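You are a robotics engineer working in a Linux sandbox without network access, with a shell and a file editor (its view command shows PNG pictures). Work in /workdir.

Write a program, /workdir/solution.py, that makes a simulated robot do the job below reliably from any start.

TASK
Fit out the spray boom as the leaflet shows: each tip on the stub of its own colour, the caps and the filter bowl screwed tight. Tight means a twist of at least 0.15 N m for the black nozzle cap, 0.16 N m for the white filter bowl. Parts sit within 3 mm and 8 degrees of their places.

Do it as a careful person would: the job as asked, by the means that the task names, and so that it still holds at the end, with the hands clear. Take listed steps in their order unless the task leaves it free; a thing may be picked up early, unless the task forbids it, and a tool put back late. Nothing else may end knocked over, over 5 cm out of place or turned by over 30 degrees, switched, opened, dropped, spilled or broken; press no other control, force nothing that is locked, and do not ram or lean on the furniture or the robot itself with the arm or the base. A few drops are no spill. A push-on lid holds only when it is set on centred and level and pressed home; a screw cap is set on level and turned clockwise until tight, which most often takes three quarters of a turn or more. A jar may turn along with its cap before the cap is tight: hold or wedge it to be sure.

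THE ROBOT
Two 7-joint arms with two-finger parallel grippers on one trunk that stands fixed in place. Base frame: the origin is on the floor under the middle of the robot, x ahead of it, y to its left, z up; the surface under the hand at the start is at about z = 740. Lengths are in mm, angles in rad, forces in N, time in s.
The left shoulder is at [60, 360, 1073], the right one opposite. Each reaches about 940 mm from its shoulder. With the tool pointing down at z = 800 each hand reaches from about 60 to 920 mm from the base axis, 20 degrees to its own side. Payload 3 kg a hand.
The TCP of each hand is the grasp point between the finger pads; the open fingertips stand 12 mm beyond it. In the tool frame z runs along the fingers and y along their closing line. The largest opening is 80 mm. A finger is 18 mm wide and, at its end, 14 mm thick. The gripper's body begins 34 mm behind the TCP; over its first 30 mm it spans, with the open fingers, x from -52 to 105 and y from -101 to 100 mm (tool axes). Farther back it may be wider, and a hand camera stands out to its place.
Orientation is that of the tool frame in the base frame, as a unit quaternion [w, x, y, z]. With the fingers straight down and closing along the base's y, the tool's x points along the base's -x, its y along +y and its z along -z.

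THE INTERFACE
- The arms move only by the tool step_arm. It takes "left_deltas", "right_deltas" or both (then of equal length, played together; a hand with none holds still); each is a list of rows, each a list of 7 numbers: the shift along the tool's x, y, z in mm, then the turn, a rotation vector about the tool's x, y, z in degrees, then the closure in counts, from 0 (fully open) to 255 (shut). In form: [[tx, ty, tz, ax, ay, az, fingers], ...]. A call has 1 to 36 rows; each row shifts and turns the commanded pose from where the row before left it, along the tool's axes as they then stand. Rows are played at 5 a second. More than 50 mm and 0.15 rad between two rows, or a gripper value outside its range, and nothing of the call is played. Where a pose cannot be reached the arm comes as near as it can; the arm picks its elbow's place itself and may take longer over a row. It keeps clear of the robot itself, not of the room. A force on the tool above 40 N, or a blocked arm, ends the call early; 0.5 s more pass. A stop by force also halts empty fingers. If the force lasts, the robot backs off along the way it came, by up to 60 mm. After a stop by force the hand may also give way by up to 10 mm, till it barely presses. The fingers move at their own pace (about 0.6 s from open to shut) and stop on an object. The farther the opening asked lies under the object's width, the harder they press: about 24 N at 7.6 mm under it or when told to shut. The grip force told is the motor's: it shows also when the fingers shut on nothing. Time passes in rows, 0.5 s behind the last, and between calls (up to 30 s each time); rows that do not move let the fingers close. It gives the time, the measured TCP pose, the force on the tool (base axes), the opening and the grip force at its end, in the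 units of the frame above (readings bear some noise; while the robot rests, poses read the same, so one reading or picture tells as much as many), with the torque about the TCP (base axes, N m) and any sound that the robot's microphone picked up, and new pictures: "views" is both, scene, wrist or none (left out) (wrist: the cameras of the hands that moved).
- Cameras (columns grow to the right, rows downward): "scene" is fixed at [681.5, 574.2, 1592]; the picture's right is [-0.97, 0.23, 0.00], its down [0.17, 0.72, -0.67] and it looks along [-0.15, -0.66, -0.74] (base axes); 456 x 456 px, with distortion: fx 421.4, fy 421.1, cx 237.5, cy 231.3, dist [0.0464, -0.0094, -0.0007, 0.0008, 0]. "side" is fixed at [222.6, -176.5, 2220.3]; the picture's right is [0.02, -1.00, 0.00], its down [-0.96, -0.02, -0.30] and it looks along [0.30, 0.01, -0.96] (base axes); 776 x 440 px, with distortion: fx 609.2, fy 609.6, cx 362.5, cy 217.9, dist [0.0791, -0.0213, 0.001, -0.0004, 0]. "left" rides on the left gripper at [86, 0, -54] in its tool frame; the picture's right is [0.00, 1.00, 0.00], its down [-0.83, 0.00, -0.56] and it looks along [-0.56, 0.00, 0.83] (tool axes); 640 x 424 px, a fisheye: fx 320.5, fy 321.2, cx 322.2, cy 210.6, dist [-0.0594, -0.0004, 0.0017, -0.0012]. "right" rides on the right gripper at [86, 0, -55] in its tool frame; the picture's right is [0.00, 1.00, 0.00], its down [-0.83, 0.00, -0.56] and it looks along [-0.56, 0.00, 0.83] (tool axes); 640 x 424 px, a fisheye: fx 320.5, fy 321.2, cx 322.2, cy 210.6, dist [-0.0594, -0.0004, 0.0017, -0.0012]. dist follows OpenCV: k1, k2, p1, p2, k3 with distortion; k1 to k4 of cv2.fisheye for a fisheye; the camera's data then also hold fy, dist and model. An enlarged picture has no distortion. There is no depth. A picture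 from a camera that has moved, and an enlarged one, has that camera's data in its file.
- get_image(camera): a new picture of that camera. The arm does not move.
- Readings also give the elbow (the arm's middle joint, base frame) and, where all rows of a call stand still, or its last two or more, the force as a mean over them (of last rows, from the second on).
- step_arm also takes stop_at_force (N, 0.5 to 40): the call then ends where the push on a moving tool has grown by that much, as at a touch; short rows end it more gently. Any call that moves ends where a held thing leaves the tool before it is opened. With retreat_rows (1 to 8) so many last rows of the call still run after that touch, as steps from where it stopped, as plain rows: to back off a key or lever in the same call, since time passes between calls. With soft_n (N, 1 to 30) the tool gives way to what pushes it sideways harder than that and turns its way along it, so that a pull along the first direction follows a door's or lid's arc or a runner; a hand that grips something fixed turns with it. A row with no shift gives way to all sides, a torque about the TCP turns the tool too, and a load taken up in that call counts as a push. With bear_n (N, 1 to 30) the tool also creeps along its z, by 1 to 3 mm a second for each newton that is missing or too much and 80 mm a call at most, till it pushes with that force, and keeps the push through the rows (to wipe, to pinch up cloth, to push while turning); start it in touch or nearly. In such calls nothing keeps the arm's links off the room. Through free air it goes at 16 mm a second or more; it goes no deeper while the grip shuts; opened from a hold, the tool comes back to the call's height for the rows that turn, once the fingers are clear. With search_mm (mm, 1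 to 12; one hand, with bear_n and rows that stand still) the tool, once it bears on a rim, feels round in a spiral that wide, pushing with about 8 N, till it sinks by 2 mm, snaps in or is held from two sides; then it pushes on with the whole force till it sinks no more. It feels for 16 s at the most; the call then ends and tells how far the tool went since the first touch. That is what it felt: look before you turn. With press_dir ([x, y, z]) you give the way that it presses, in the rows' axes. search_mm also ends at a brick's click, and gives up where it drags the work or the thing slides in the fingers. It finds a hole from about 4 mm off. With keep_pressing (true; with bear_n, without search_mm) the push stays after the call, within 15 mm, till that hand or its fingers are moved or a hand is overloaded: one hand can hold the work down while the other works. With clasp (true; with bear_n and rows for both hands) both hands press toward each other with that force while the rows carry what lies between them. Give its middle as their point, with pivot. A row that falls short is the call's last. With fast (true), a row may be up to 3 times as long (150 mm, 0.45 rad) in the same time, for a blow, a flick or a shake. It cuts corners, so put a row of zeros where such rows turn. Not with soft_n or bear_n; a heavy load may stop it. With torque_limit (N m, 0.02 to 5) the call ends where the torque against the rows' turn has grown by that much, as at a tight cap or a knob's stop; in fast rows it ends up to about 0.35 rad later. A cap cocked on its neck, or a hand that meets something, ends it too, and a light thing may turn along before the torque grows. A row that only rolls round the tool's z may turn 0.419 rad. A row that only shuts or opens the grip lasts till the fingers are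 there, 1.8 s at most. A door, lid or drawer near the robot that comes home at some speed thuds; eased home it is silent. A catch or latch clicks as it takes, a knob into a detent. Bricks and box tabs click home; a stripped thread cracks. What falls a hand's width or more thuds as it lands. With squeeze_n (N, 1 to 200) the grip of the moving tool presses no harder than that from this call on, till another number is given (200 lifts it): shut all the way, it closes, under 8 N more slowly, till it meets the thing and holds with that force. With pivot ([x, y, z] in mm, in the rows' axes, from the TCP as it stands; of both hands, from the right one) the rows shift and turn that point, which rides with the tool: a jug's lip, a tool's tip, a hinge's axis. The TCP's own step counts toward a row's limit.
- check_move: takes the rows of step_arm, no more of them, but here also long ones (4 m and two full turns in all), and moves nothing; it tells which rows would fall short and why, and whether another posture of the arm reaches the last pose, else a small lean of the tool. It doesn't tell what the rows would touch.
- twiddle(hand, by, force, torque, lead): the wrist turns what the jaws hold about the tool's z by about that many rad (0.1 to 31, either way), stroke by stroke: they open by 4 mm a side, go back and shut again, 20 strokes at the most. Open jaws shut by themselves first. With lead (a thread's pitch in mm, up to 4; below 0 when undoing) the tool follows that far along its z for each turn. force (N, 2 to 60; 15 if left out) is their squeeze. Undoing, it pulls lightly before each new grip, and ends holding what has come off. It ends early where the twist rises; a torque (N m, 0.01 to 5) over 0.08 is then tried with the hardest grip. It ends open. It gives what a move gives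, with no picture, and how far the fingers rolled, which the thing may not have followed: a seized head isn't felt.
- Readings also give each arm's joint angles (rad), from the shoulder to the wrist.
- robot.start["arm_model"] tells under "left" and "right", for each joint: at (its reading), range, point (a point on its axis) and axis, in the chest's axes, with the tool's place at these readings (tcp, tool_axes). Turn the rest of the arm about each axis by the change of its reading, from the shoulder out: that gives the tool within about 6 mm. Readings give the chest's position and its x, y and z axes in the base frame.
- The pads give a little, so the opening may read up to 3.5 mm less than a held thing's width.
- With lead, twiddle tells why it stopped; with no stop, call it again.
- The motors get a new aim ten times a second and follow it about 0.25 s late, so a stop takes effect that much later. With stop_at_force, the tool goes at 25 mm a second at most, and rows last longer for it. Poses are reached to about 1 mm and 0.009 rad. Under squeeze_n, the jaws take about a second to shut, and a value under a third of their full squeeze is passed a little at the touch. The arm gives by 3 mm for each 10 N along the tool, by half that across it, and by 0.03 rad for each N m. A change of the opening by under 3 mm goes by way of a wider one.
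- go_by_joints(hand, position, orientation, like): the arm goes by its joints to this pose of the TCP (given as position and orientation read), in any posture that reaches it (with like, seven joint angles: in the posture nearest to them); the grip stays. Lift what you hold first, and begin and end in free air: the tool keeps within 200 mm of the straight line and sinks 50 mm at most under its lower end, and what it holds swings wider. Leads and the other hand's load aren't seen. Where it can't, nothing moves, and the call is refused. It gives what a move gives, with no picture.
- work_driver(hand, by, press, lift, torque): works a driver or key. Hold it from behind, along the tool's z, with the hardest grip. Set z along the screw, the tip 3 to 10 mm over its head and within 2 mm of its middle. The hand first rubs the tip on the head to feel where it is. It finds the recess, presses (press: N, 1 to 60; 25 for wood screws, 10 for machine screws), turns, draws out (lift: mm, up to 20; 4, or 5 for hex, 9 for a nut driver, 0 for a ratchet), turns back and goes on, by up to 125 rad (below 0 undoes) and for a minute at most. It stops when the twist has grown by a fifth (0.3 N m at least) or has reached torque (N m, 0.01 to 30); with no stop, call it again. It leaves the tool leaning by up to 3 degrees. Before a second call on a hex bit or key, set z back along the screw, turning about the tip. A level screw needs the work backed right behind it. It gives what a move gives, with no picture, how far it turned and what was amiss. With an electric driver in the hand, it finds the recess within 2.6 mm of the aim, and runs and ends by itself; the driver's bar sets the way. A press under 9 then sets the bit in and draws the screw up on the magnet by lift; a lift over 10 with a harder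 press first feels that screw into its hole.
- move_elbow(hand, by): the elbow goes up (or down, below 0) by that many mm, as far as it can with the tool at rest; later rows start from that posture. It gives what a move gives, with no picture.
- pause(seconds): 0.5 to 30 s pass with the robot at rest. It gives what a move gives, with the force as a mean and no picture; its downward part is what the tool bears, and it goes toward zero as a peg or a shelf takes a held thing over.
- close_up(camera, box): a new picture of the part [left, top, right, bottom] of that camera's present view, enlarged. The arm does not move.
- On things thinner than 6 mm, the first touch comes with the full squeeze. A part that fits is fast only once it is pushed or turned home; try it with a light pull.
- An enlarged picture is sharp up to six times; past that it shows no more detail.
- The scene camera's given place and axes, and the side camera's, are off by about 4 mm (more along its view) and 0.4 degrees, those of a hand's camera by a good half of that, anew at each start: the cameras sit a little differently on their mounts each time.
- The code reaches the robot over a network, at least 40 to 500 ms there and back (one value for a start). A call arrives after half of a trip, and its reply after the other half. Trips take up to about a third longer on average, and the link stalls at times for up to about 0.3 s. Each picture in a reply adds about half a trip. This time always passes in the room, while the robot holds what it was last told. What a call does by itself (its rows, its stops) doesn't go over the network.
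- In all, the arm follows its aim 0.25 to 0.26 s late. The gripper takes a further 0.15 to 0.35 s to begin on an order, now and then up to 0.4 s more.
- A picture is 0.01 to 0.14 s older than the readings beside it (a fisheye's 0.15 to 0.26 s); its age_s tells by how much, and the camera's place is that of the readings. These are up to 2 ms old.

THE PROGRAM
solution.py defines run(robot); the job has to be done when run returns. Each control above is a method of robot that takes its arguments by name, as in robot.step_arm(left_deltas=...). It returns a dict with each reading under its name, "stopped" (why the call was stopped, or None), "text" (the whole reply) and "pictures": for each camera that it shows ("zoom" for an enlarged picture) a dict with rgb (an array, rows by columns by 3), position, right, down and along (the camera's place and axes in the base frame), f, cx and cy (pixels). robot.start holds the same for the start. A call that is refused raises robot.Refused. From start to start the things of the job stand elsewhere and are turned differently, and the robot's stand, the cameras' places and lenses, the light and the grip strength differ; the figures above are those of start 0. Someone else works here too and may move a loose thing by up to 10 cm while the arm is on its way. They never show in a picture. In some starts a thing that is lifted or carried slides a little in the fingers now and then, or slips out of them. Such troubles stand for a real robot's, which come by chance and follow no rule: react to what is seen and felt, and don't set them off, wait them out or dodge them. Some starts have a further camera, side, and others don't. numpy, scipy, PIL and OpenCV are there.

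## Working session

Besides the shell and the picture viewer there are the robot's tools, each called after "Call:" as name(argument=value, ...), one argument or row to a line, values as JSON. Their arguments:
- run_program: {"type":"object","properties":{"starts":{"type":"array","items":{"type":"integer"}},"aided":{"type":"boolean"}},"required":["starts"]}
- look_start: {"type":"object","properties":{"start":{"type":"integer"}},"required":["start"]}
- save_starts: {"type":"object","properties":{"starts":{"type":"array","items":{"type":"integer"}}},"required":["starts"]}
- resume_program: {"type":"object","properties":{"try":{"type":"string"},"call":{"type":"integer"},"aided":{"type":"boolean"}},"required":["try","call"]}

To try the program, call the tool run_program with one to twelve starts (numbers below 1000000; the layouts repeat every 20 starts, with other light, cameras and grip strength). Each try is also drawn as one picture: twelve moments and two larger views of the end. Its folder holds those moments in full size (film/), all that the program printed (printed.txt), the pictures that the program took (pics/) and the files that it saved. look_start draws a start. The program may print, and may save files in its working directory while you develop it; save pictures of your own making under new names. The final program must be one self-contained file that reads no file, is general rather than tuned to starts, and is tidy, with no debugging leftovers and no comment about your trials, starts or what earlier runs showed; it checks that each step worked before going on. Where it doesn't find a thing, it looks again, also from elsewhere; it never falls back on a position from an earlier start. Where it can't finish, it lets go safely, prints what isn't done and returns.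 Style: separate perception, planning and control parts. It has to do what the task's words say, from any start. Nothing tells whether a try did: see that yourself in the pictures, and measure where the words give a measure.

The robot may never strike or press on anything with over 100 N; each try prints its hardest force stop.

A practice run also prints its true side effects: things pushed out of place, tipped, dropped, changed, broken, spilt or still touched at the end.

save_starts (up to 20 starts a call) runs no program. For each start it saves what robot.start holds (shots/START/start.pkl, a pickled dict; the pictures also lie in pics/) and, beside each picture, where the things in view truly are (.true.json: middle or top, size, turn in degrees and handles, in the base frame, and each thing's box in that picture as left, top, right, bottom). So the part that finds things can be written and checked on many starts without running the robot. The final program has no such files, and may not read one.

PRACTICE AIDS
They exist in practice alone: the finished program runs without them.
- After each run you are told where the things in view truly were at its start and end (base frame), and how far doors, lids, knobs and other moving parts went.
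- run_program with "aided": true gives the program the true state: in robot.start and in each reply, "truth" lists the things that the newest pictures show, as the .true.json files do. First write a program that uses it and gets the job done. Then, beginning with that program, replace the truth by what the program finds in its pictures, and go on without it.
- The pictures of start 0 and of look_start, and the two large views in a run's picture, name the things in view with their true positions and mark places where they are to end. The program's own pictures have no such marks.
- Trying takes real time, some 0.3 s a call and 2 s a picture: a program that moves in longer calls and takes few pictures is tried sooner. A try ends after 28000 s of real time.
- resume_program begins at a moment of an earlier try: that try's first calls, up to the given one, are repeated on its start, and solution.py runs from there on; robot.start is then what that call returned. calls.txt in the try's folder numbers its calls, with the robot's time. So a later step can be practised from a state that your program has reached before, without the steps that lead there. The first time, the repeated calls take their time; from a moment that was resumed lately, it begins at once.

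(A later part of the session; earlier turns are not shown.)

View /workdir/dev/m.png

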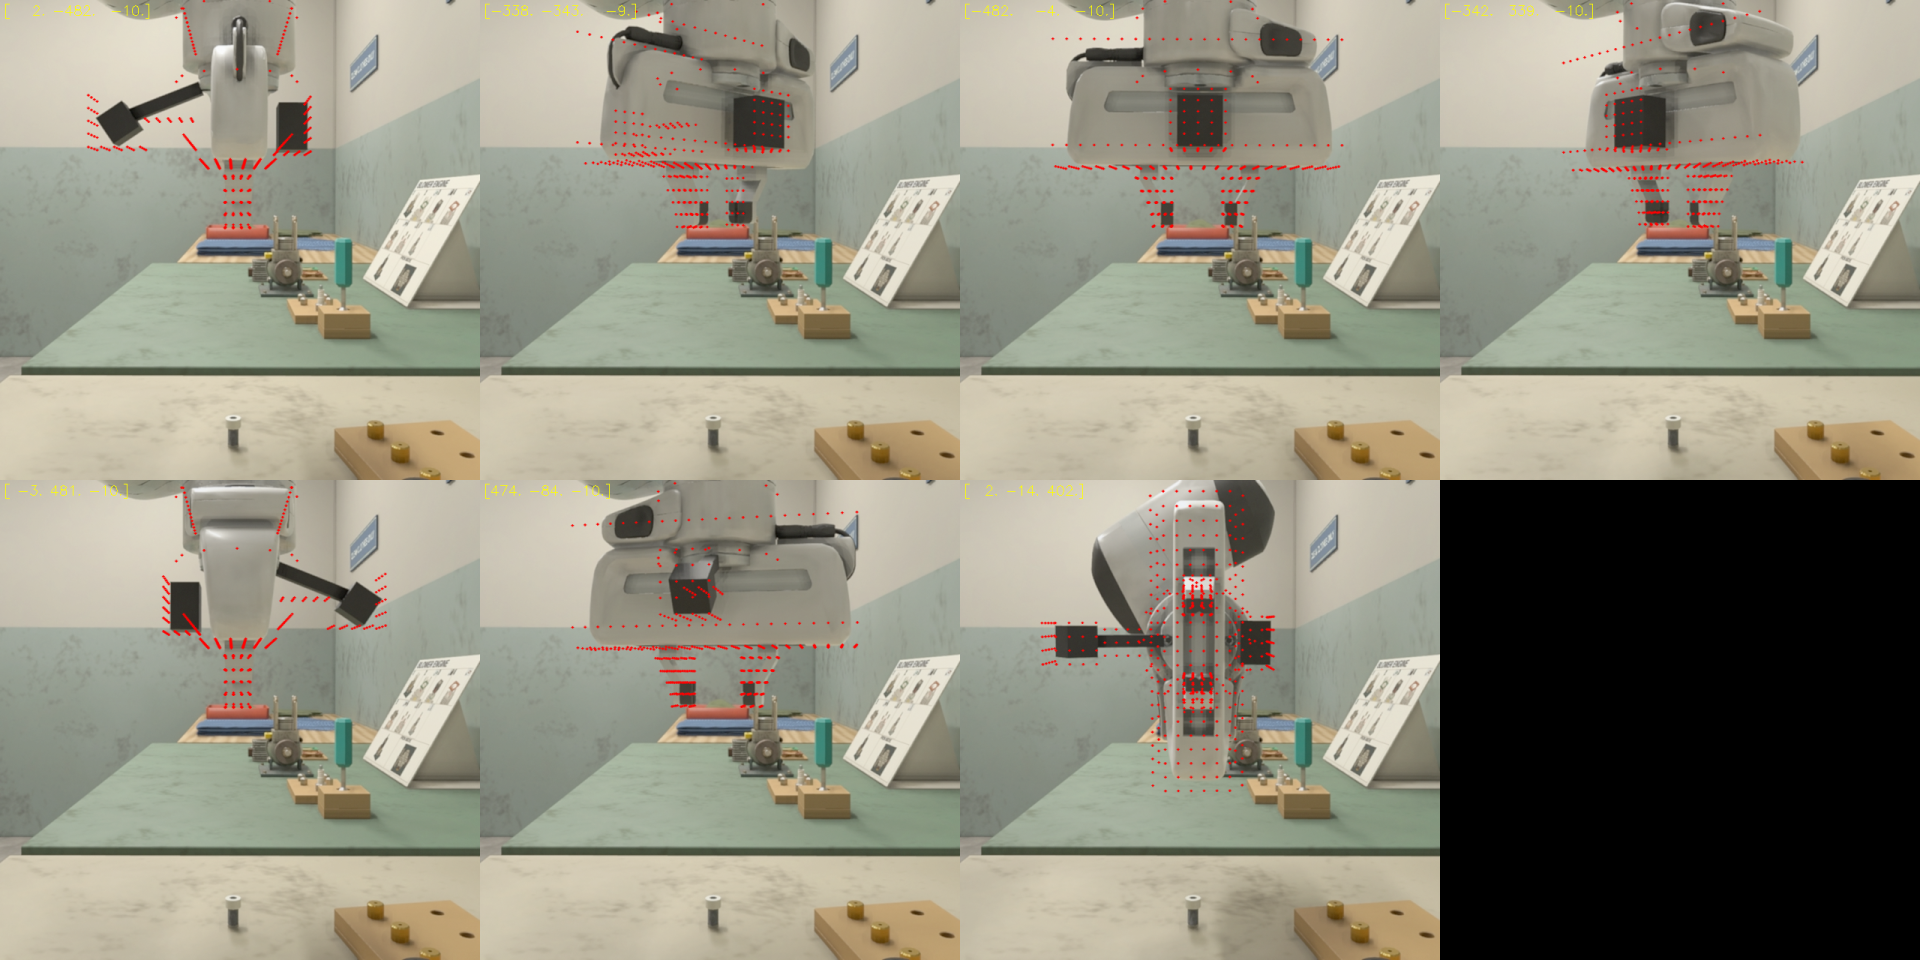

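```bash
cd /workdir; ls; wc -l src/*; cat dev/build.sh; cat dev/hook.py; cat src/a_things.py
```

```text
dev
pics
runs
shots
solution.py
src
start0
  302 src/a_things.py
  450 src/b_perception.py
  409 src/c_planning.py
  159 src/d_control.py
  372 src/e_job.py
 1692 total
#!/bin/bash
# build.sh [dev [extra.py]]
cd /workdir; cat src/[a-z]_*.py > solution.py
if [ "$1" = dev ]; then cat dev/hook.py >> solution.py; [ -n "$2" ] && cat $2 >> solution.py; fi
python3 -c "import ast;ast.parse(open('solution.py').read())" && wc -l solution.py


# ---------------- practice log (not part of the final program)
import time as _time, traceback as _tb, pickle as _pk, builtins as _bi
np.set_printoptions(precision=2,suppress=True,linewidth=200)
_S={'t0':_time.time(),'clock':0,'n':0,'pics':0,'truth':[]}
_log=open('log.txt','w')
def _p(*a):
    _bi.print(f"[{_S['n']:4d} p{_S['pics']:3d} {_S['clock']:6.0f}s {_time.time()-_S['t0']:5.0f}r]",*a,file=_log,flush=True)
def print(*a):
    _p('##',*a)
    if not str(a[0]).startswith('Fitted'): _bi.print(_S['n'],*a)
class _Rob:
    def __init__(s,r): s.r=r; s.start=r.start; s.Refused=r.Refused
    def __getattr__(s,name):
        def call(**k):
            _S['n']+=1
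            r=getattr(s.r,name)(**k); _S['clock']=r.get('clock',_S['clock']); _S['pics']+=len(r.get('pictures') or {})
            t=r.get('truth')
            if t: _S['truth']=t['things'] if isinstance(t,dict) else t
            if r.get('stopped'): _p('   stop',name,r['stopped'][:110],[r.get(h+'_force') for h in('left','right')])
            if name=='check_move' and 'fall short' in r['text']: _p('   short',r['text'][:300].replace('\n',' '))
            if name=='close_up': _S['view']=r['pictures']['zoom']
            return r
        return call
def _true(kind,p):
    c=[t for t in _S['truth'] if t['name'].split()[-1]==kind.name.split()[-1] and np.linalg.norm(np.array(t['centre'])-p)<25]
    if not c: return ''
    t=min(c,key=lambda t:np.linalg.norm(np.array(t['centre'])-p)); return f"ERR {p-t['centre']} tilt {t.get('tilt')}"
def _wrap(owner,name,after=None,before=None):
    f=owner[name] if isinstance(owner,dict) else getattr(owner,name)
    def g(*a,**k):
        if before: before(*a,**k)
        r=f(*a,**k)
        if after: after(r,*a,**k)
        return r
    if isinstance(owner,dict): owner[name]=g
    else: setattr(owner,name,g)
_A=lambda a:f"{a.position.round(1)} yaw {a.yaw:.0f} tilt {a.tilt:.0f}"
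_G=globals()
_wrap(_G,'calibrate',lambda r,s,so:_p('calib rms %.2f'%r[1],{h:(m[:3].round(2).tolist(),(m[3:]*1000).round(1).tolist()) for h,m in r[0].items()},[x.mouth.round(2).tolist() for x in so]))
def _sv(r,j,*a):
    b=j.bench; _p('survey wall',b.wall,'leaf',b.leaflet,'boards',np.round(b.boards).tolist()); _pk.dump(({k:v for k,v in b.__dict__.items() if k not in('parts','sockets','failed')},{k:s.mouth for k,s in b.sockets.items()},[(p.kind.name,p.pose.foot,p.pose.axis,p.score) for p in b.parts],{h:(a.mount,a.tint) for h,a in j.arms.items()}),open('bench.pkl','wb'))
    for p in b.parts: _p('    ',p.kind.name,p.middle.round(1),round(p.pose.lean),'%.2f'%p.score)
_wrap(Job,'survey',_sv)
_wrap(Job,'sight',lambda r,j,h,p,y:_p('sight',r,h,p.kind.name,p.middle,'lean %.0f dir %.0f score %.2f'%(p.pose.lean,bearing(p.pose.axis),p.score),_true(p.kind,p.middle),'known',len(j.bench.parts)))
_wrap(Job,'pick',lambda r,j,a,p,pl:_p('  picked op',a.read('opening'),'grip',a.grip.pose.foot,'pitch %.1f'%a.grip.pitch,'elbow',a.read('elbow')),lambda j,a,p,pl:_p('  plan',pl.hand,'direct' if pl.direct else 'RELAY','pick',_A(pl.pick),'op',pl.opening,'place',_A(pl.place)))
_wrap(_G,'locate_held',lambda r,v,sh,e,c:_p('  held score %.2f'%r[1],'shift',r[0].at(sh.height/2)-e.at(sh.height/2),'turn %.1f'%np.degrees(np.cross(e.axis,r[0].axis)@c),[_true(k,r[0].at(sh.height/2)) for k in KINDS.values() if k.shape is sh][0]))
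_wrap(Job,'let_go',None,lambda j,a:_p('  let go at',a.held_pose().foot,'lean %.1f'%a.held_pose().lean,'F',a.read('force'),'op',a.read('opening')))
_wrap(_G,'locate_fitted',lambda r,v,m,k,s:_p('  fitted',k.name,s.name,'rise %.1f score %.2f'%r,_true(k,s.mouth+(r[0]+k.shape.height/2)*UP)))
_wrap(Arm,'twist',lambda r,a,by,t:_p('  twist',a.hand,by,t,r,_A(a.aim),a.reading['stopped']))
_wrap(Job,'look_around',lambda r,j,p:_p('  looked around',p,'known',len(j.bench.parts)))
_run=run
def run(robot):
    try: _run(_Rob(robot))
    except Exception: _p(_tb.format_exc()); _bi.print(_tb.format_exc()[-900:])
    _p('end'); _bi.print('end',_S['n'],'calls',_S['pics'],'pics','%.0f s'%_S['clock'],'%.0f real'%(_time.time()-_S['t0']))
"""Fit out the spray boom: strainers, cores, tips, caps, filter screen and bowl.

Lengths are in mm and angles in degrees, in the base frame, unless a name says otherwise.
The file has five parts: the things, perception, planning, control and the job itself.
"""
import heapq
from dataclasses import dataclass, field, replace
from functools import cached_property, lru_cache
from itertools import islice, product

import cv2
import numpy as np
from scipy.optimize import least_squares, linear_sum_assignment
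from scipy.spatial.transform import Rotation
from scipy.stats import theilslopes

# ======================================================================================
# The things
# ======================================================================================

TABLE = 740.0
UP = np.array([0.0, 0.0, 1.0])


def unit(v):
    return v / np.maximum(np.linalg.norm(v, axis=-1, keepdims=True), 1e-9)


def heading(angle):
    return np.array([np.cos(np.radians(angle)), np.sin(np.radians(angle)), 0.0])


def bearing(v):
    return float(np.degrees(np.arctan2(v[1], v[0])))


def wrap(angle):
    return (angle + 180.0) % 360.0 - 180.0


class Shape:
    """A solid of revolution, given by its half section as (radius, height above the foot)."""

    GRID, BELOW = 10, 40

    def __init__(self, section, rims, walls, holds=(), lying=(90.0,), rights_from=0.0):
        self.section = np.array(section, float)
        self.rims = rims                    # (radius, height, weight) of the sharp circles
        self.walls = walls                  # (radius, from, to, weight) of the cylinders
        self.holds = holds                  # heights down to which the fingers may hold it
        self.lying = lying                  # leans of its axis when it lies on its side
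        self.rights_from = rights_from      # let go at a smaller lean, it falls on its foot
        self.radius, self.height = self.section.max(0)
        solid = np.zeros((110 * self.GRID, 30 * self.GRID), np.uint8)
        outline = (self.section + [0, self.BELOW]) * self.GRID
        cv2.fillPoly(solid, [np.round(outline).astype(np.int32)], 1)
        self.solid = cv2.erode(solid, np.ones((5, 5))).astype(bool)
        self.levels = np.arange(0.25, self.height, 0.5)
        rows = solid[((self.levels + self.BELOW) * self.GRID).astype(int)]
        self.girths = (rows * np.arange(rows.shape[1])).max(1) / self.GRID

    def contains(self, points):
        row = np.clip((points[..., 2] + self.BELOW) * self.GRID, 0, len(self.solid) - 1)
        column = np.minimum(np.hypot(points[..., 0], points[..., 1]) * self.GRID, self.solid.shape[1] - 1)
        return self.solid[row.astype(int), column.astype(int)]

    def depth(self, axis):
        """How far the lowest point lies under the middle of the foot."""
        return float(np.max(self.section @ [np.hypot(axis[0], axis[1]), -axis[2]]))


STRAINER = Shape(
    section=[(0, 0), (4.9, 0), (4.9, 3), (4.7, 3), (4.7, 18), (6.9, 18), (6.9, 26), (3.3, 26), (3.3, 21), (0, 21)],
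    rims=[(6.9, 25.9, 1), (3.3, 26, 1), (6.9, 18.2, 1), (4.9, 0.2, 1), (4.9, 3, 1)],
    walls=[(6.9, 18.5, 25.5, 1), (4.7, 3.5, 17.5, 1)],
    holds=[17.5], lying=(83.0,), rights_from=12.0)
CORE = Shape(
    section=[(1.4, 0), (6.6, 0), (6.6, 11), (5.7, 12), (1.4, 12)],
    rims=[(1.4, 12, 3), (5.7, 12, 0.7), (6.6, 11, 0.7), (6.6, 0.2, 0.7), (1.4, 0, 2)],
    walls=[(6.8, 0.5, 10.5, 1)],
    holds=[4.0], rights_from=30.0)
TIP = Shape(
    section=[(7.4, 0), (9.5, 0), (9.5, 9), (5.6, 9), (5.6, 16), (4.2, 17.3), (1.1, 17.3), (1.1, 6.5), (7.4, 6.5)],
    rims=[(1.1, 17.3, 1.5), (4.2, 17.3, 0.6), (5.6, 16, 1), (9.5, 8.8, 1), (9.5, 0.2, 1), (7.4, 0, 1)],
    walls=[(9.5, 0.5, 8.5, 1), (5.6, 9.5, 15.5, 1)],
    holds=[2.0, 10.5], lying=(121.0, 90.0), rights_from=47.0)
CAP = Shape(
    section=[(12.4, 0), (15.6, 0), (15.6, 21), (14.8, 22), (6.2, 22), (6.2, 19), (12.4, 19)],
    rims=[(6.2, 22, 2), (15.3, 21.6, 1), (15.6, 0.3, 1), (12.4, 0, 1)],
    walls=[(15.8, 1, 20.5, 1)],
    holds=[7.5], rights_from=40.0)
SCREEN = Shape(
    section=[(7.9, 0), (10.9, 0), (10.9, 5), (10.4, 5), (10.4, 39), (10.9, 39), (10.9, 43), (9.9, 44), (7.9, 44)],
    rims=[(7.9, 44, 1), (9.9, 44, 0.7), (10.9, 43, 1), (10.9, 39, 1), (10.9, 5, 1), (10.9, 0.8, 1), (7.9, 0, 1)],
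    walls=[(10.4, 6, 38, 1)],
    holds=[29.0], rights_from=18.0)
BOWL = Shape(
    section=[(17.4, 0), (21.2, 0), (21.2, 14), (20.6, 14), (20.6, 47.2), (18, 50), (0, 50), (0, 47), (17.4, 47)],
    rims=[(18, 50.2, 1), (20.6, 47.2, 1), (21, 0.5, 0.7), (17.4, 0, 1)],
    walls=[(20.6, 15, 46, 1)],
    holds=[30.0], rights_from=22.0)

# The sockets of the boom have their heights from the mouth.
STUB = Shape(
    section=[(0, -36), (22, -36), (22, -33), (12, -33), (12, -2.3), (10.75, 0), (8.1, 0), (7.3, -1), (7.3, -14), (0, -14)],
    rims=[(22, -33.4, 1), (22, -36, 0.5), (12, -33, 0.7), (10.75, 0, 1), (8.1, 0, 1), (12, -2.3, 0.7)],
    walls=[(12, -32, -12, 1)])
NECK = Shape(
    section=[(0, -38), (22, -38), (22, -17), (20, -15), (17, -15), (17, -2), (15.6, 0), (12.4, 0), (11.4, -1),
             (11.4, -10), (0, -10)],
    rims=[(15.6, 0, 1), (12.4, 0, 1), (17, -2, 0.7), (22, -17, 0.7), (20, -15, 0.5)],
    walls=[(17, -14, -3, 0.7)])
STUB_MOUTH, NECK_MOUTH, RING = TABLE + 76, TABLE + 62, TABLE + 43
COLOURS = ("green", "yellow", "red", "blue")


@dataclass(frozen=True)
class Kind:
    """A kind of part. The heights are those of its foot over the mouth of its socket."""
    name: str
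    shape: Shape
    colour: str
    meets: float            # where it comes level with what is already there
    guided: float           # from where on it may be let go
    seat: float             # where it rests when it is let go
    tight: float = None     # where it is when it has been screwed down


KINDS = {kind.name: kind for kind in [
    *(Kind(colour + " tip", TIP, colour, 6.0, 3.0, 0.0) for colour in COLOURS),
    Kind("screen", SCREEN, "orange", 0.0, -5.0, -10.0),
    Kind("bowl", BOWL, "white", 34.0, -4.0, -7.5, tight=-12.0),
    Kind("strainer", STRAINER, "white", 0.0, -15.5, -32.0),
    Kind("core", CORE, "brass", 0.0, -2.0, -6.0),
    Kind("cap", CAP, "black", 17.5, -3.0, -6.0, tight=-10.0)]}

# The leaflet's steps, each as a list of (kind, socket).
STEPS = [[("strainer", colour) for colour in COLOURS],
         [("core", colour) for colour in COLOURS],
         [(colour + " tip", colour) for colour in COLOURS],
         [("cap", colour) for colour in COLOURS],
         [("screen", "filter")],
         [("bowl", "filter")]]


@dataclass(eq=False)
class Pose:
    """Where a round thing is: the middle of its foot and the direction from foot to top."""
    foot: np.ndarray
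    axis: np.ndarray = field(default_factory=UP.copy)

    def at(self, height):
        return self.foot + height * self.axis

    @property
    def lean(self):
        return float(np.degrees(np.arccos(np.clip(self.axis[2], -1, 1))))


@dataclass(eq=False)
class Part:
    kind: Kind
    pose: Pose
    score: float = 0.0

    @property
    def middle(self):
        return self.pose.at(self.kind.shape.height / 2)

    @property
    def floor(self):
        return self.pose.foot[2] - self.kind.shape.depth(self.pose.axis)

    def overlaps(self, other):
        return np.linalg.norm((self.middle - other.middle)[:2]) < 0.9 * (self.kind.shape.radius + other.kind.shape.radius)


def resting(shape, middle, floor, lean=0.0, direction=0.0):
    """The pose of a shape that rests on a floor, with its middle over a point."""
    axis = np.sin(np.radians(lean)) * heading(direction) + np.cos(np.radians(lean)) * UP
    foot = np.asarray(middle, float) - axis * shape.height / 2
    foot[2] = floor + shape.depth(axis)
    return Pose(foot, axis)


@dataclass(eq=False)
class Socket:
    name: str
    shape: Shape
    mouth: np.ndarray
    fitted: set = field(default_factory=set)

    @property
    def radius(self):
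        return 12.0 if self.shape is STUB else 17.0


class Trouble(Exception):
    """A step did not work."""


class Missing(Trouble):
    """Something that the job cannot do without."""


class Dropped(Trouble):
    """A part has left the fingers."""

    def __init__(self, message, position):
        super().__init__(message)
        self.position = position


class Bench:
    """What is known of the workplace. Its own axes start at the filter neck: ahead and left.

    Obstacles are upright blocks: rows of x, y, angle, half length, half width, rounding, top.
    """

    PLATE = (0, 0, 34, 138, 0, 8)
    FITTINGS = [(0, 0, 0, 186, 8, 32), (0, 196, 10, 8, 0, 36), (0, -196, 10, 8, 0, 36),
                (0, 117, 14, 8, 0, 39), (0, -117, 14, 8, 0, 39), (28, 0, 10, 10, 0, 35), (45, 0, 9, 0, 6, 31),
                *((ahead, left, 0, 0, 5, 13) for ahead in (-26, 26) for left in (-130, 130))]
    LEAFLET_LEAN = 30.0

    def __init__(self, stubs):
        self.sockets = {colour: Socket(colour, STUB, mouth) for colour, mouth in stubs.items()}
        self.sockets["filter"] = Socket("filter", NECK, np.r_[np.mean(list(stubs.values()), 0)[:2], NECK_MOUTH])
        self.wall = -np.inf     # how far left the wall on the right is
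        self.leaflet = None     # middle of its front edge, the way it faces away, half its width
        self.boards = []
        self.rim = None         # the outline of the table
        self.bare = np.zeros((0, 3))
        self.parts = []
        self.failed = []        # poses of a hand in which a grasp did not work

    @property
    def angle(self):
        mouths = sorted((socket.mouth for socket in self.sockets.values()), key=lambda mouth: mouth[1])
        return bearing(mouths[-1] - mouths[0]) - 90

    def place(self, ahead, left, height=TABLE):
        ahead, left = np.asarray(ahead, float)[..., None], np.asarray(left, float)[..., None]
        origin = np.r_[self.sockets["filter"].mouth[:2], height]
        return origin + ahead * heading(self.angle) + left * heading(self.angle + 90)

    def _block(self, ahead, left, length, width, rounding, height):
        return [*self.place(ahead, left)[:2], self.angle, length, width, rounding, TABLE + height]

    def floors(self):
        return [self._block(*self.PLATE), *self.boards]

    def boom(self, without=None):
        blocks = [self._block(*fitting) for fitting in self.FITTINGS]
        for socket in self.sockets.values():
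            x, y, z = socket.mouth
            blocks += [[x, y, 0, 0, 0, 22, RING + 1], [x, y, 0, 0, 0, socket.radius, z]]
            blocks += [[x, y, 0, 0, 0, kind.shape.radius, z + kind.seat + kind.shape.height]
                       for kind in socket.fitted if socket is not without]
        return blocks

    def obstacles(self, without=None):
        """All blocks but those of one part, or of what stands on one socket."""
        parts = [block_of(part) for part in self.parts if part is not without]
        return np.array(self.floors() + self.boom(without) + parts)

    def floor_at(self, point, slack=0.0):
        floors = np.array(self.floors())
        return float(np.max(floors[beside(point[None], floors)[0] < slack, 6], initial=TABLE))

    def from_edge(self, point):
        """Distance of a point from the table's edge; below zero off the table."""
        return cv2.pointPolygonTest(self.rim, (float(point[0]), float(point[1])), True)

    def from_screens(self, points):
        """Distance of points from the wall and the leaflet; below zero behind them."""
        distance = (points - self.place(0, 0)) @ heading(self.angle + 90) - self.wall
        if self.leaflet is not None:
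            middle, away, half_width = self.leaflet
            lean = np.radians(self.LEAFLET_LEAN)
            before = (middle - points) @ (np.cos(lean) * away - np.sin(lean) * UP)
            aside = np.abs((points - middle) @ np.cross(UP, away)) - half_width
            distance = np.minimum(distance, np.maximum(before, aside))
        return distance


def block_of(part):
    shape, pose = part.kind.shape, part.pose
    top = pose.foot[2] + shape.depth(-pose.axis)
    length = np.hypot(*pose.axis[:2]) * shape.height / 2
    if length < 2:
        return [*part.middle[:2], 0, 0, 0, shape.radius, top]
    return [*part.middle[:2], bearing(pose.axis), length, shape.radius, 1, top]


def beside(points, blocks):
    """Level distance of each point from each block; below zero over it."""
    x, y, angle, length, width, rounding, _ = blocks.T
    dx, dy = points[:, :1] - x, points[:, 1:2] - y
    cos, sin = np.cos(np.radians(angle)), np.sin(np.radians(angle))
    u, v = np.abs(dx * cos + dy * sin) - length, np.abs(dy * cos - dx * sin) - width
    return np.hypot(np.maximum(u, 0), np.maximum(v, 0)) + np.minimum(np.maximum(u, v), 0) - rounding
```

```bash
cd /workdir; cat src/c_planning.py
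```

```text
# ======================================================================================
# Planning
# ======================================================================================

SHOULDERS = {"left": np.array([60.0, 360.0, 1073.0]), "right": np.array([60.0, -360.0, 1073.0])}
WRIST_TURNS = {"left": (-182, 98), "right": (-98, 182)}
CAMERA = np.array([86.0, 0.0, -54.5])
CAMERA_AXES = np.array([[0, 1, 0], [-0.827, 0, -0.562], [-0.562, 0, 0.827]])    # right, down, along
FINGERTIP, PAD = 12.4, 9.0
OVER_PARTS, OVER_BOOM = TABLE + 62, TABLE + 120
TOUCHING, ROOMY = 0.8, 8.0
TILTS = (0, -10, -18, -24, -29, -33, 10, 20, 30, 38, 44, 49, 53)


@dataclass(frozen=True, eq=False)
class Aim:
    """A pose of a hand. At yaw and tilt 0 the fingers point down and the camera looks ahead;
    a tilt below 0 points the fingers ahead and lowers the camera."""
    position: np.ndarray
    yaw: float = 0.0
    tilt: float = 0.0

    @cached_property
    def axes(self):
        ahead, tilt = heading(self.yaw), np.radians(self.tilt)
        return np.column_stack([np.sin(tilt) * UP - np.cos(tilt) * ahead, heading(self.yaw + 90),
                                -np.sin(tilt) * ahead - np.cos(tilt) * UP])

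    def place(self, points):
        return self.position + points @ self.axes.T

    def raised(self, by):
        return replace(self, position=self.position + by * UP)


def aim_with(own, point, yaw, tilt):
    """The aim that brings a point of the hand's own to a point on the bench."""
    return Aim(point - Aim(np.zeros(3), yaw, tilt).place(own), yaw, tilt)


@dataclass(eq=False)
class Grip:
    """A part between the fingers; its pose is in the tool's frame."""
    kind: Kind
    pose: Pose
    width: float

    @property
    def pitch(self):
        """How far the part leans ahead when the hand is not tilted."""
        return bearing([-self.pose.axis[2], -self.pose.axis[0]])

    def hull(self):
        shape, across = self.kind.shape, np.cross(self.pose.axis, [0, 1, 0])
        return np.array([self.pose.at(height) + shape.radius * side for height in (0, shape.height)
                         for side in (across, -across, np.array([0, 1, 0]), np.array([0, -1, 0]))])


@dataclass(eq=False)
class Plan:
    """How to take a part, and where to let go of it: in its socket or, for now, on the table."""
    hand: str
    grip: Grip
    pick: Aim
    opening: float
    place: Aim
    direct: bool


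# ---- The hand's shape and reach

def lattice(*spans, spacing=10):
    ticks = [np.linspace(low, high, int(np.ceil((high - low) / spacing)) + 1) for low, high in spans]
    return np.array(list(product(*ticks)))


BODY = np.vstack([
    lattice((-23, 23), (-105, 105), (-33, -33)),
    *(lattice((x, x), (-105, 105), (z, z)) for x in (-33, 33) for z in (-48, -125)),
    lattice((-55, -30), (-19, 19), (-44, -44)), lattice((-55, -55), (-19, 19), (-85, -54)),
    lattice((73, 112), (-15, 15), (-48, -48)), lattice((112, 112), (-15, 15), (-87, -58)),
    lattice((35, 70), (-10, 10), (-70, -70)),
    [47 * heading(angle) + z * UP for angle in range(0, 360, 30) for z in (-100, -150)]])


@lru_cache(maxsize=None)
def hand_points(opening):
    """Points on the outside of the hand, in the tool's frame."""
    finger = np.vstack([lattice((-PAD, PAD), (opening / 2, opening / 2 + thickness), (z, z), spacing=7)
                        for z, thickness in ((FINGERTIP, 14), (3, 15), (-6, 18), (-15, 23), (-25, 27))])
    return np.vstack([finger, finger * [1, -1, 1], BODY])


def heights_at(tilts, points):
    """How far points of the hand are over the TCP, at each of some tilts."""
    return np.outer(np.sin(np.radians(tilts)), points[:, 0]) - np.outer(np.cos(np.radians(tilts)), points[:, 2])


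def wrist(hand, aim):
    """The two ends of the arm's wrist."""
    along = aim.axes[:, 2]
    flange = aim.position - 207 * along
    out = flange - SHOULDERS[hand]
    return np.array([flange, flange - 88 * unit(out - (out @ along) * along)])


def strain(hand, aim):
    """The cost of an aim near the end of the arm's reach; infinite beyond it."""
    flange, joint = wrist(hand, aim) - SHOULDERS[hand]
    stretch, turn = np.linalg.norm(joint), aim.yaw - bearing(flange)
    low, high = WRIST_TURNS[hand]
    if not (230 < stretch < 708 and low < turn < high):
        return np.inf
    return max(0, stretch - 675) / 15 + max(0, low + 25 - turn, turn - high + 25) / 25


def within_reach(hand, point, tilt):
    """A quick test, on the generous side, whether a hand with a tilt may get to a point."""
    return np.linalg.norm((point - SHOULDERS[hand])[:2]) < 810 + 3.2 * abs(tilt)


def room(bench, blocks, hand, aim, points, margin=0.0):
    """How much room a hand has. Heights are known well, so they count five times."""
    points = np.vstack([aim.place(points), wrist(hand, aim)])
    radii = np.r_[np.zeros(len(points) - 2), 60, 60] + margin
    bottoms = points[:, 2] - radii
    least = min((bench.from_screens(points) - radii).min() - 6, 5 * (bottoms.min() - TABLE) - 2)
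    blocks = blocks[beside(aim.position[None], blocks)[0] < 130 + 3 * abs(aim.tilt)]
    low = bottoms < blocks[:, 6].max(initial=0) + 3
    gaps = np.maximum(beside(points[low], blocks) - radii[low, None], 5 * (bottoms[low, None] - blocks[:, 6]) - 2)
    return float(gaps.min(initial=least))


def crowding(gap):
    return np.inf if gap < TOUCHING else 0.5 * max(0.0, ROOMY - gap) + 2 * max(0.0, 4 - gap)


def lifted(aim, points, height):
    """The aim, raised if need be till all of the hand is over a height."""
    return aim.raised(max(0.0, height - aim.place(points)[:, 2].min()))


def hidden(blocks, eye, target, radius):
    """Whether a block stands between a camera and a thing."""
    line = target + np.arange(radius + 6, 150, 4)[:, None] * unit(eye - target)
    return bool(((beside(line, blocks) < 0.6 * radius) & (line[:, 2:] < blocks[:, 6])).any())


# ---- Choosing

def ranked(options, rest):
    """Yield (cost, result), cheapest first, from (cost, option)s.

    rest(option) gives the rest of the cost and the result; it is asked only when it can matter.
    """
    queue = [(cost, number, False, option) for number, (cost, option) in enumerate(options) if cost < np.inf]
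    heapq.heapify(queue)
    while queue:
        cost, number, complete, option = heapq.heappop(queue)
        if complete:
            yield cost, option
            continue
        more, result = rest(option)
        if more < np.inf:
            heapq.heappush(queue, (cost + more, number, True, result))


def best(choices):
    return next(choices, (np.inf, None))


def between(start, end, step, turn):
    """Even steps from one aim to another."""
    shift, yaw, tilt = end.position - start.position, end.yaw - start.yaw, end.tilt - start.tilt
    count = int(np.ceil(max(np.linalg.norm(shift) / step, np.hypot(yaw, tilt) / turn, 1)))
    return [Aim(start.position + share * shift, start.yaw + share * yaw, start.tilt + share * tilt)
            for share in np.arange(1, count + 1) / count]


def plan_route(bench, hand, start, end, points):
    """The corners of a way from one aim to another: up, across through free air, and down."""
    blocks = bench.obstacles()

    def at_hub(aim):
        position = np.array([480.0, 0.4 * SHOULDERS[hand][1], aim.position[2]])
        facing = bearing(position - SHOULDERS[hand])
        return Aim(position, facing + np.clip(aim.yaw - facing, *np.multiply(WRIST_TURNS[hand], 0.9)))

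    def fault(corners):
        aims = [aim for leg in zip(corners, corners[1:]) for aim in between(*leg, 15, 8)]
        if any(strain(hand, aim) == np.inf or aim.place(points)[:, 2].min() < OVER_PARTS - 3 for aim in aims[:-1]):
            return np.inf, None
        gap = min(room(bench, blocks, hand, aim, points, margin=8) for aim in aims)
        return (np.inf if gap < TOUCHING - 8 else max(0.0, ROOMY - gap)), corners

    options = []
    for cost, height in enumerate((OVER_PARTS, OVER_BOOM, OVER_BOOM + 40)):
        first, last = lifted(start, points, height), lifted(end, points, height)
        options += [(cost, [first, last]),
                    (cost + 1.5, [first, replace(last, position=first.position), last]),
                    (cost + 1.5, [first, replace(first, position=last.position), last]),
                    (cost + 2.5, [first, *(lifted(at_hub(aim), points, height) for aim in (first, last)), last])]
    _, corners = best(ranked(options, fault))
    if corners is None:
        raise Trouble(f"there is no free way for the {hand} hand")
    return [*corners, end]


def plan_looks(bench, hand, target, distance, down, yaw=0.0, tilt=0.0, thing=None, radius=12.0):
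    """Aims, best first, that show a target at a distance and so far down from the picture's middle."""
    blocks, others = bench.obstacles(), bench.obstacles(thing)
    points, ray = hand_points(80), heading(down)[:2] @ CAMERA_AXES[[2, 1]]

    def rest(option):
        turn, tip, farther = option
        aim = aim_with(CAMERA + farther * distance * ray, target, yaw + turn, tilt + tip)
        cost = strain(hand, aim)
        if cost == np.inf or aim.place(points)[:, 2].min() < OVER_PARTS:
            return np.inf, None
        cost += crowding(room(bench, blocks, hand, aim, points, margin=8))
        return cost + 8 * (thing is not None and hidden(others, aim.place(CAMERA), target, radius)), aim

    options = product(range(-240, 241, 20), range(-40, 31, 10), (1.0, 1.2, 1.5))
    return ranked([(abs(turn) / 50 + abs(tip) / 8 + 5 * (farther - 1), (turn, tip, farther))
                   for turn, tip, farther in options if -45 <= tilt + tip <= 45], rest)


def grips_on(part):
    """The ways to hold a part, as (cost, grip, tilt, yaws)."""
    shape, pose = part.kind.shape, part.pose
    upright, lying = pose.lean < 10, 10 <= pose.lean <= 170
    for facing, tilt in product((bearing(pose.axis), bearing(pose.axis) + 180) if lying else (0.0,), TILTS):
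        corner = PAD * (np.cos(np.radians(tilt)) + abs(np.sin(np.radians(tilt))))
        yaws = facing + (np.array([-360, 0, 360]) if lying else np.arange(-240, 241, 15))
        if upright:
            centres = [(abs(tilt) / 12 + 3 * choice + abs(aside) / 2, pose.at(hold + corner) + aside * heading(facing))
                       for choice, hold in enumerate(shape.holds) for aside in (0, -4, 4, -6.5, 6.5)]
        else:
            centres = [(abs(tilt) / 40, pose.at(height)) for height in np.arange(-6, shape.height + 10, 2.0)]
        grips = []
        for cost, centre in centres:
            centre[2] = max(centre[2], part.floor + 2 + corner)
            aim = lifted(aim_with((FINGERTIP - PAD) * UP, centre, facing, tilt), BODY, TABLE + 2)
            held = Pose((pose.foot - aim.position) @ aim.axes, pose.axis @ aim.axes)
            x, _, z = held.at(shape.levels[:, None]).T
            covered = (np.abs(x) < PAD - 0.5) & (np.abs(z - FINGERTIP + PAD) < PAD - 0.5)
            radius = shape.girths[covered].max(initial=0) if upright else shape.radius
            contact = 0.5 * (covered & (shape.girths > radius - 0.7)).sum()
            if contact >= 3.5 and held.foot[2] - shape.depth(held.axis) > -30:
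                grip = Grip(part.kind, held, 2 * radius)
                grips.append((cost + 0.6 * max(0, 6.5 - contact) + (0 if upright else setting_down(grip)[0]), grip))
        for cost, grip in grips if upright else sorted(grips, key=lambda option: option[0])[:3]:
            yield cost, grip, tilt, yaws


def plan_pick(bench, blocks, hand, part, grip, tilt, yaws, present):
    """The best (cost, (aim, opening)) to get a grip."""
    def rest(yaw):
        aim = aim_with(grip.pose.foot, part.pose.foot, yaw, tilt)
        cost, openings = strain(hand, aim), []
        for extra, slack in ((2.5, 4), (1, 8), (0, 14)):
            opening = round(grip.width + slack)
            if cost < np.inf and all(earlier < np.inf for earlier, _ in openings):
                openings.append((extra + crowding(room(bench, blocks, hand, aim, hand_points(opening))), opening))
        tight, opening = min(openings, default=(np.inf, None))
        failures = sum(np.linalg.norm(aim.position - old.position) < 20 and abs(wrap(yaw - old.yaw)) < 25
                       and abs(tilt - old.tilt) < 9 for old in bench.failed)
        return cost + tight + 3 * failures, (aim, opening)

    natural = bearing(part.pose.foot - SHOULDERS[hand]) / 2
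    return best(ranked([(abs(yaw - natural) / 120 + abs(yaw - present) / 240, yaw) for yaw in yaws], rest))


def plan_insertion(bench, hand, grip, socket, present):
    """The best (cost, aim) with a held part upright and as deep in its socket as the fingers allow."""
    kind, blocks, points = grip.kind, bench.obstacles(socket), hand_points(round(grip.width + 7))
    from_foot = Aim(np.zeros(3), 0, -grip.pitch).place(hand_points(round(grip.width)) - grip.pose.foot)
    on_mouth = np.hypot(from_foot[:, 0], from_foot[:, 1]) < socket.radius + 1
    depth = max(kind.seat - 1, 1.8 - from_foot[on_mouth, 2].min(initial=np.inf))
    if depth > kind.guided + 0.5:
        return np.inf, None

    def rest(yaw):
        aim = aim_with(grip.pose.foot, socket.mouth + depth * UP, yaw, -grip.pitch)
        cost = strain(hand, aim)
        return cost + (crowding(room(bench, blocks, hand, aim, points) + 1) if cost < np.inf else 0), aim

    natural = bearing(socket.mouth - SHOULDERS[hand]) / 2
    yaws = [present, *range(-240, 241, 15)]
    return best(ranked([(abs(yaw - natural) / 120 + abs(yaw - present) / 240, yaw) for yaw in yaws], rest))


def setting_down(grip):
    """(cost, tilt, height of the foot) for letting go of a part so that it comes to stand, or nearer to it."""
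    shape, tilts = grip.kind.shape, np.r_[np.clip(-grip.pitch, -54, 54), np.arange(-54.0, 54.1, 1.5)]
    leans = np.abs(wrap(grip.pitch + tilts))
    rests = heights_at(leans, shape.section[:, [0, 0, 1]]).max(1)
    falls = np.maximum(0, 2 - rests - heights_at(tilts, hand_points(0) - grip.pose.foot).min(1))
    costs = np.where(leans < shape.rights_from, 7 * leans / shape.rights_from, 14 + leans / 10) + 6 * falls / shape.radius
    k = costs.argmin()
    return costs[k], tilts[k], rests[k] + falls[k]


def free_spots(bench, blocks, shared):
    """Places on the bare table with room around them, as (cost, point); shared ones suit both hands."""
    gaps = beside(bench.bare, blocks).min(1)
    inside = np.array([bench.from_edge(point) for point in bench.bare])
    nearer, farther = np.sort([np.linalg.norm((bench.bare - point)[:, :2], axis=1) for point in SHOULDERS.values()], 0)
    costs = np.maximum(0, (70 if shared else 130) - gaps) / 20 + np.maximum(0, 130 - inside) / 25
    costs += np.maximum(0, 150 - bench.from_screens(bench.bare)) / 20 + np.maximum(0, nearer - 600) / 30
    costs += np.maximum(0, farther - 620) / (25 if shared else 150)
    spots = []
    for k in np.argsort(costs):
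        if len(spots) < 10 and gaps[k] > 25 and all(np.linalg.norm(bench.bare[k] - spot) > 45 for _, spot in spots):
            spots.append((costs[k] - costs.min(), bench.bare[k]))
    return spots


def plan_setting_down(bench, blocks, spots, hand, grip, present):
    """The best (cost, aim) for leaving a held part on the table.

    A part that may come to lie gets room for the tilted hand that is to stand it up.
    """
    _, tilt, height = setting_down(grip)
    points, lean = hand_points(round(grip.width + 8)), wrap(grip.pitch + tilt)

    def rest(option):
        spot, yaw = option
        aim = aim_with(grip.pose.foot, spot + height * UP, yaw, tilt)
        cost = strain(hand, aim)
        if cost < np.inf:
            cost += crowding(room(bench, blocks, hand, aim, points))
        if cost < np.inf and abs(lean) > grip.kind.shape.rights_from:
            later = [Aim(spot + 34 * UP, yaw + 180 * (lean < 0) + turn, 50) for turn in (-360, 0, 360)]
            cost += min(10, crowding(room(bench, blocks, hand, later[0], points, margin=15))
                        + min(strain(other, aim) for other in SHOULDERS for aim in later))
        return cost, aim

    return best(ranked([(cost + abs(yaw - bearing(spot - SHOULDERS[hand])) / 120 + abs(yaw - present) / 240, (spot, yaw))
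                        for cost, spot in spots for yaw in range(-220, 221, 20)], rest))


def plan_moves(bench, part, socket, hands):
    """Plans, best first, that bring a part into a socket or, with no socket, upright to a free spot.

    hands gives for each hand that may be used its present yaw and the cost of using it.
    """
    blocks = bench.obstacles(part)
    spots = [] if socket else free_spots(bench, blocks, shared=part.pose.lean < 10)

    def rest(option):
        hand, grip, tilt, yaws = option
        if not all(within_reach(hand, point, tilt) for point in [part.middle] + ([socket.mouth] if socket else [])):
            return np.inf, None
        taking, pick = plan_pick(bench, blocks, hand, part, grip, tilt, yaws, hands[hand][0])
        if pick is None:
            return np.inf, None
        if socket:
            leaving, place = plan_insertion(bench, hand, grip, socket, pick[0].yaw)
        else:
            leaving, place = plan_setting_down(bench, blocks, spots, hand, grip, pick[0].yaw)
        return taking + leaving, Plan(hand, grip, *pick, place, socket is not None)

    return ranked([(cost + extra, (hand, grip, tilt, yaws))
                   for cost, grip, tilt, yaws in grips_on(part) for hand, (_, extra) in hands.items()], rest)


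def plan_transfers(bench, part, socket, hands):
    """Plans for a part, best first: straight into its socket if it stands upright, else by way of the table."""
    direct = plan_moves(bench, part, socket, hands) if part.pose.lean < 10 else ()
    relayed = ((cost + 9, plan) for cost, plan in plan_moves(bench, part, None, hands))
    return (plan for _, plan in heapq.merge(direct, relayed, key=lambda choice: choice[0]))


def plan_pairing(bench, tasks, hands):
    """Of the open (kind, socket)s of a step and the parts for them, the pair to do next."""
    parts = [part for part in bench.parts if any(part.kind is kind for kind, _ in tasks)]
    costs = np.full((len(parts), len(tasks)), 1000.0)
    for (row, part), (column, (kind, socket)) in product(enumerate(parts), enumerate(tasks)):
        if part.kind is kind:
            direct = best(plan_moves(bench, part, socket, hands))[0] if part.pose.lean < 10 else np.inf
            costs[row, column] = min(direct, 20) + np.linalg.norm(part.middle - socket.mouth) / 400
    row, column = min(zip(*linear_sum_assignment(costs)), key=lambda pair: costs[pair])
    return parts[row], tasks[column][1]


def plan_twisting(bench, kind, socket, rise, hands):
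    """The (hand, aim) from which to screw down a part whose foot is so far over the mouth."""
    position = socket.mouth + (rise + kind.shape.holds[0] + FINGERTIP) * UP
    options = []
    for hand, (_, extra) in hands.items():
        aim = Aim(position, bearing(position - SHOULDERS[hand]))
        options.append((extra + 3 * strain(hand, aim), hand, aim))
    cost, hand, aim = min(options, key=lambda option: option[0])
    if cost == np.inf:
        raise Trouble(f"no hand reaches over the {socket.name} socket")
    return hand, aim


def survey_targets(bench):
    """Points to look at so that all of the table within reach is seen, for each hand in turn."""
    right = bench.place(0, bench.wall)[1]
    columns = np.linspace(right + 130, max(right + 1100, 440), 6)
    for hand, side in (("left", columns[3:]), ("right", columns[2::-1])):
        for row, x in enumerate((470, 660, 830)):
            for y in side[::1 if row % 2 == 0 else -1]:
                yield hand, np.array([x, y, TABLE])
```

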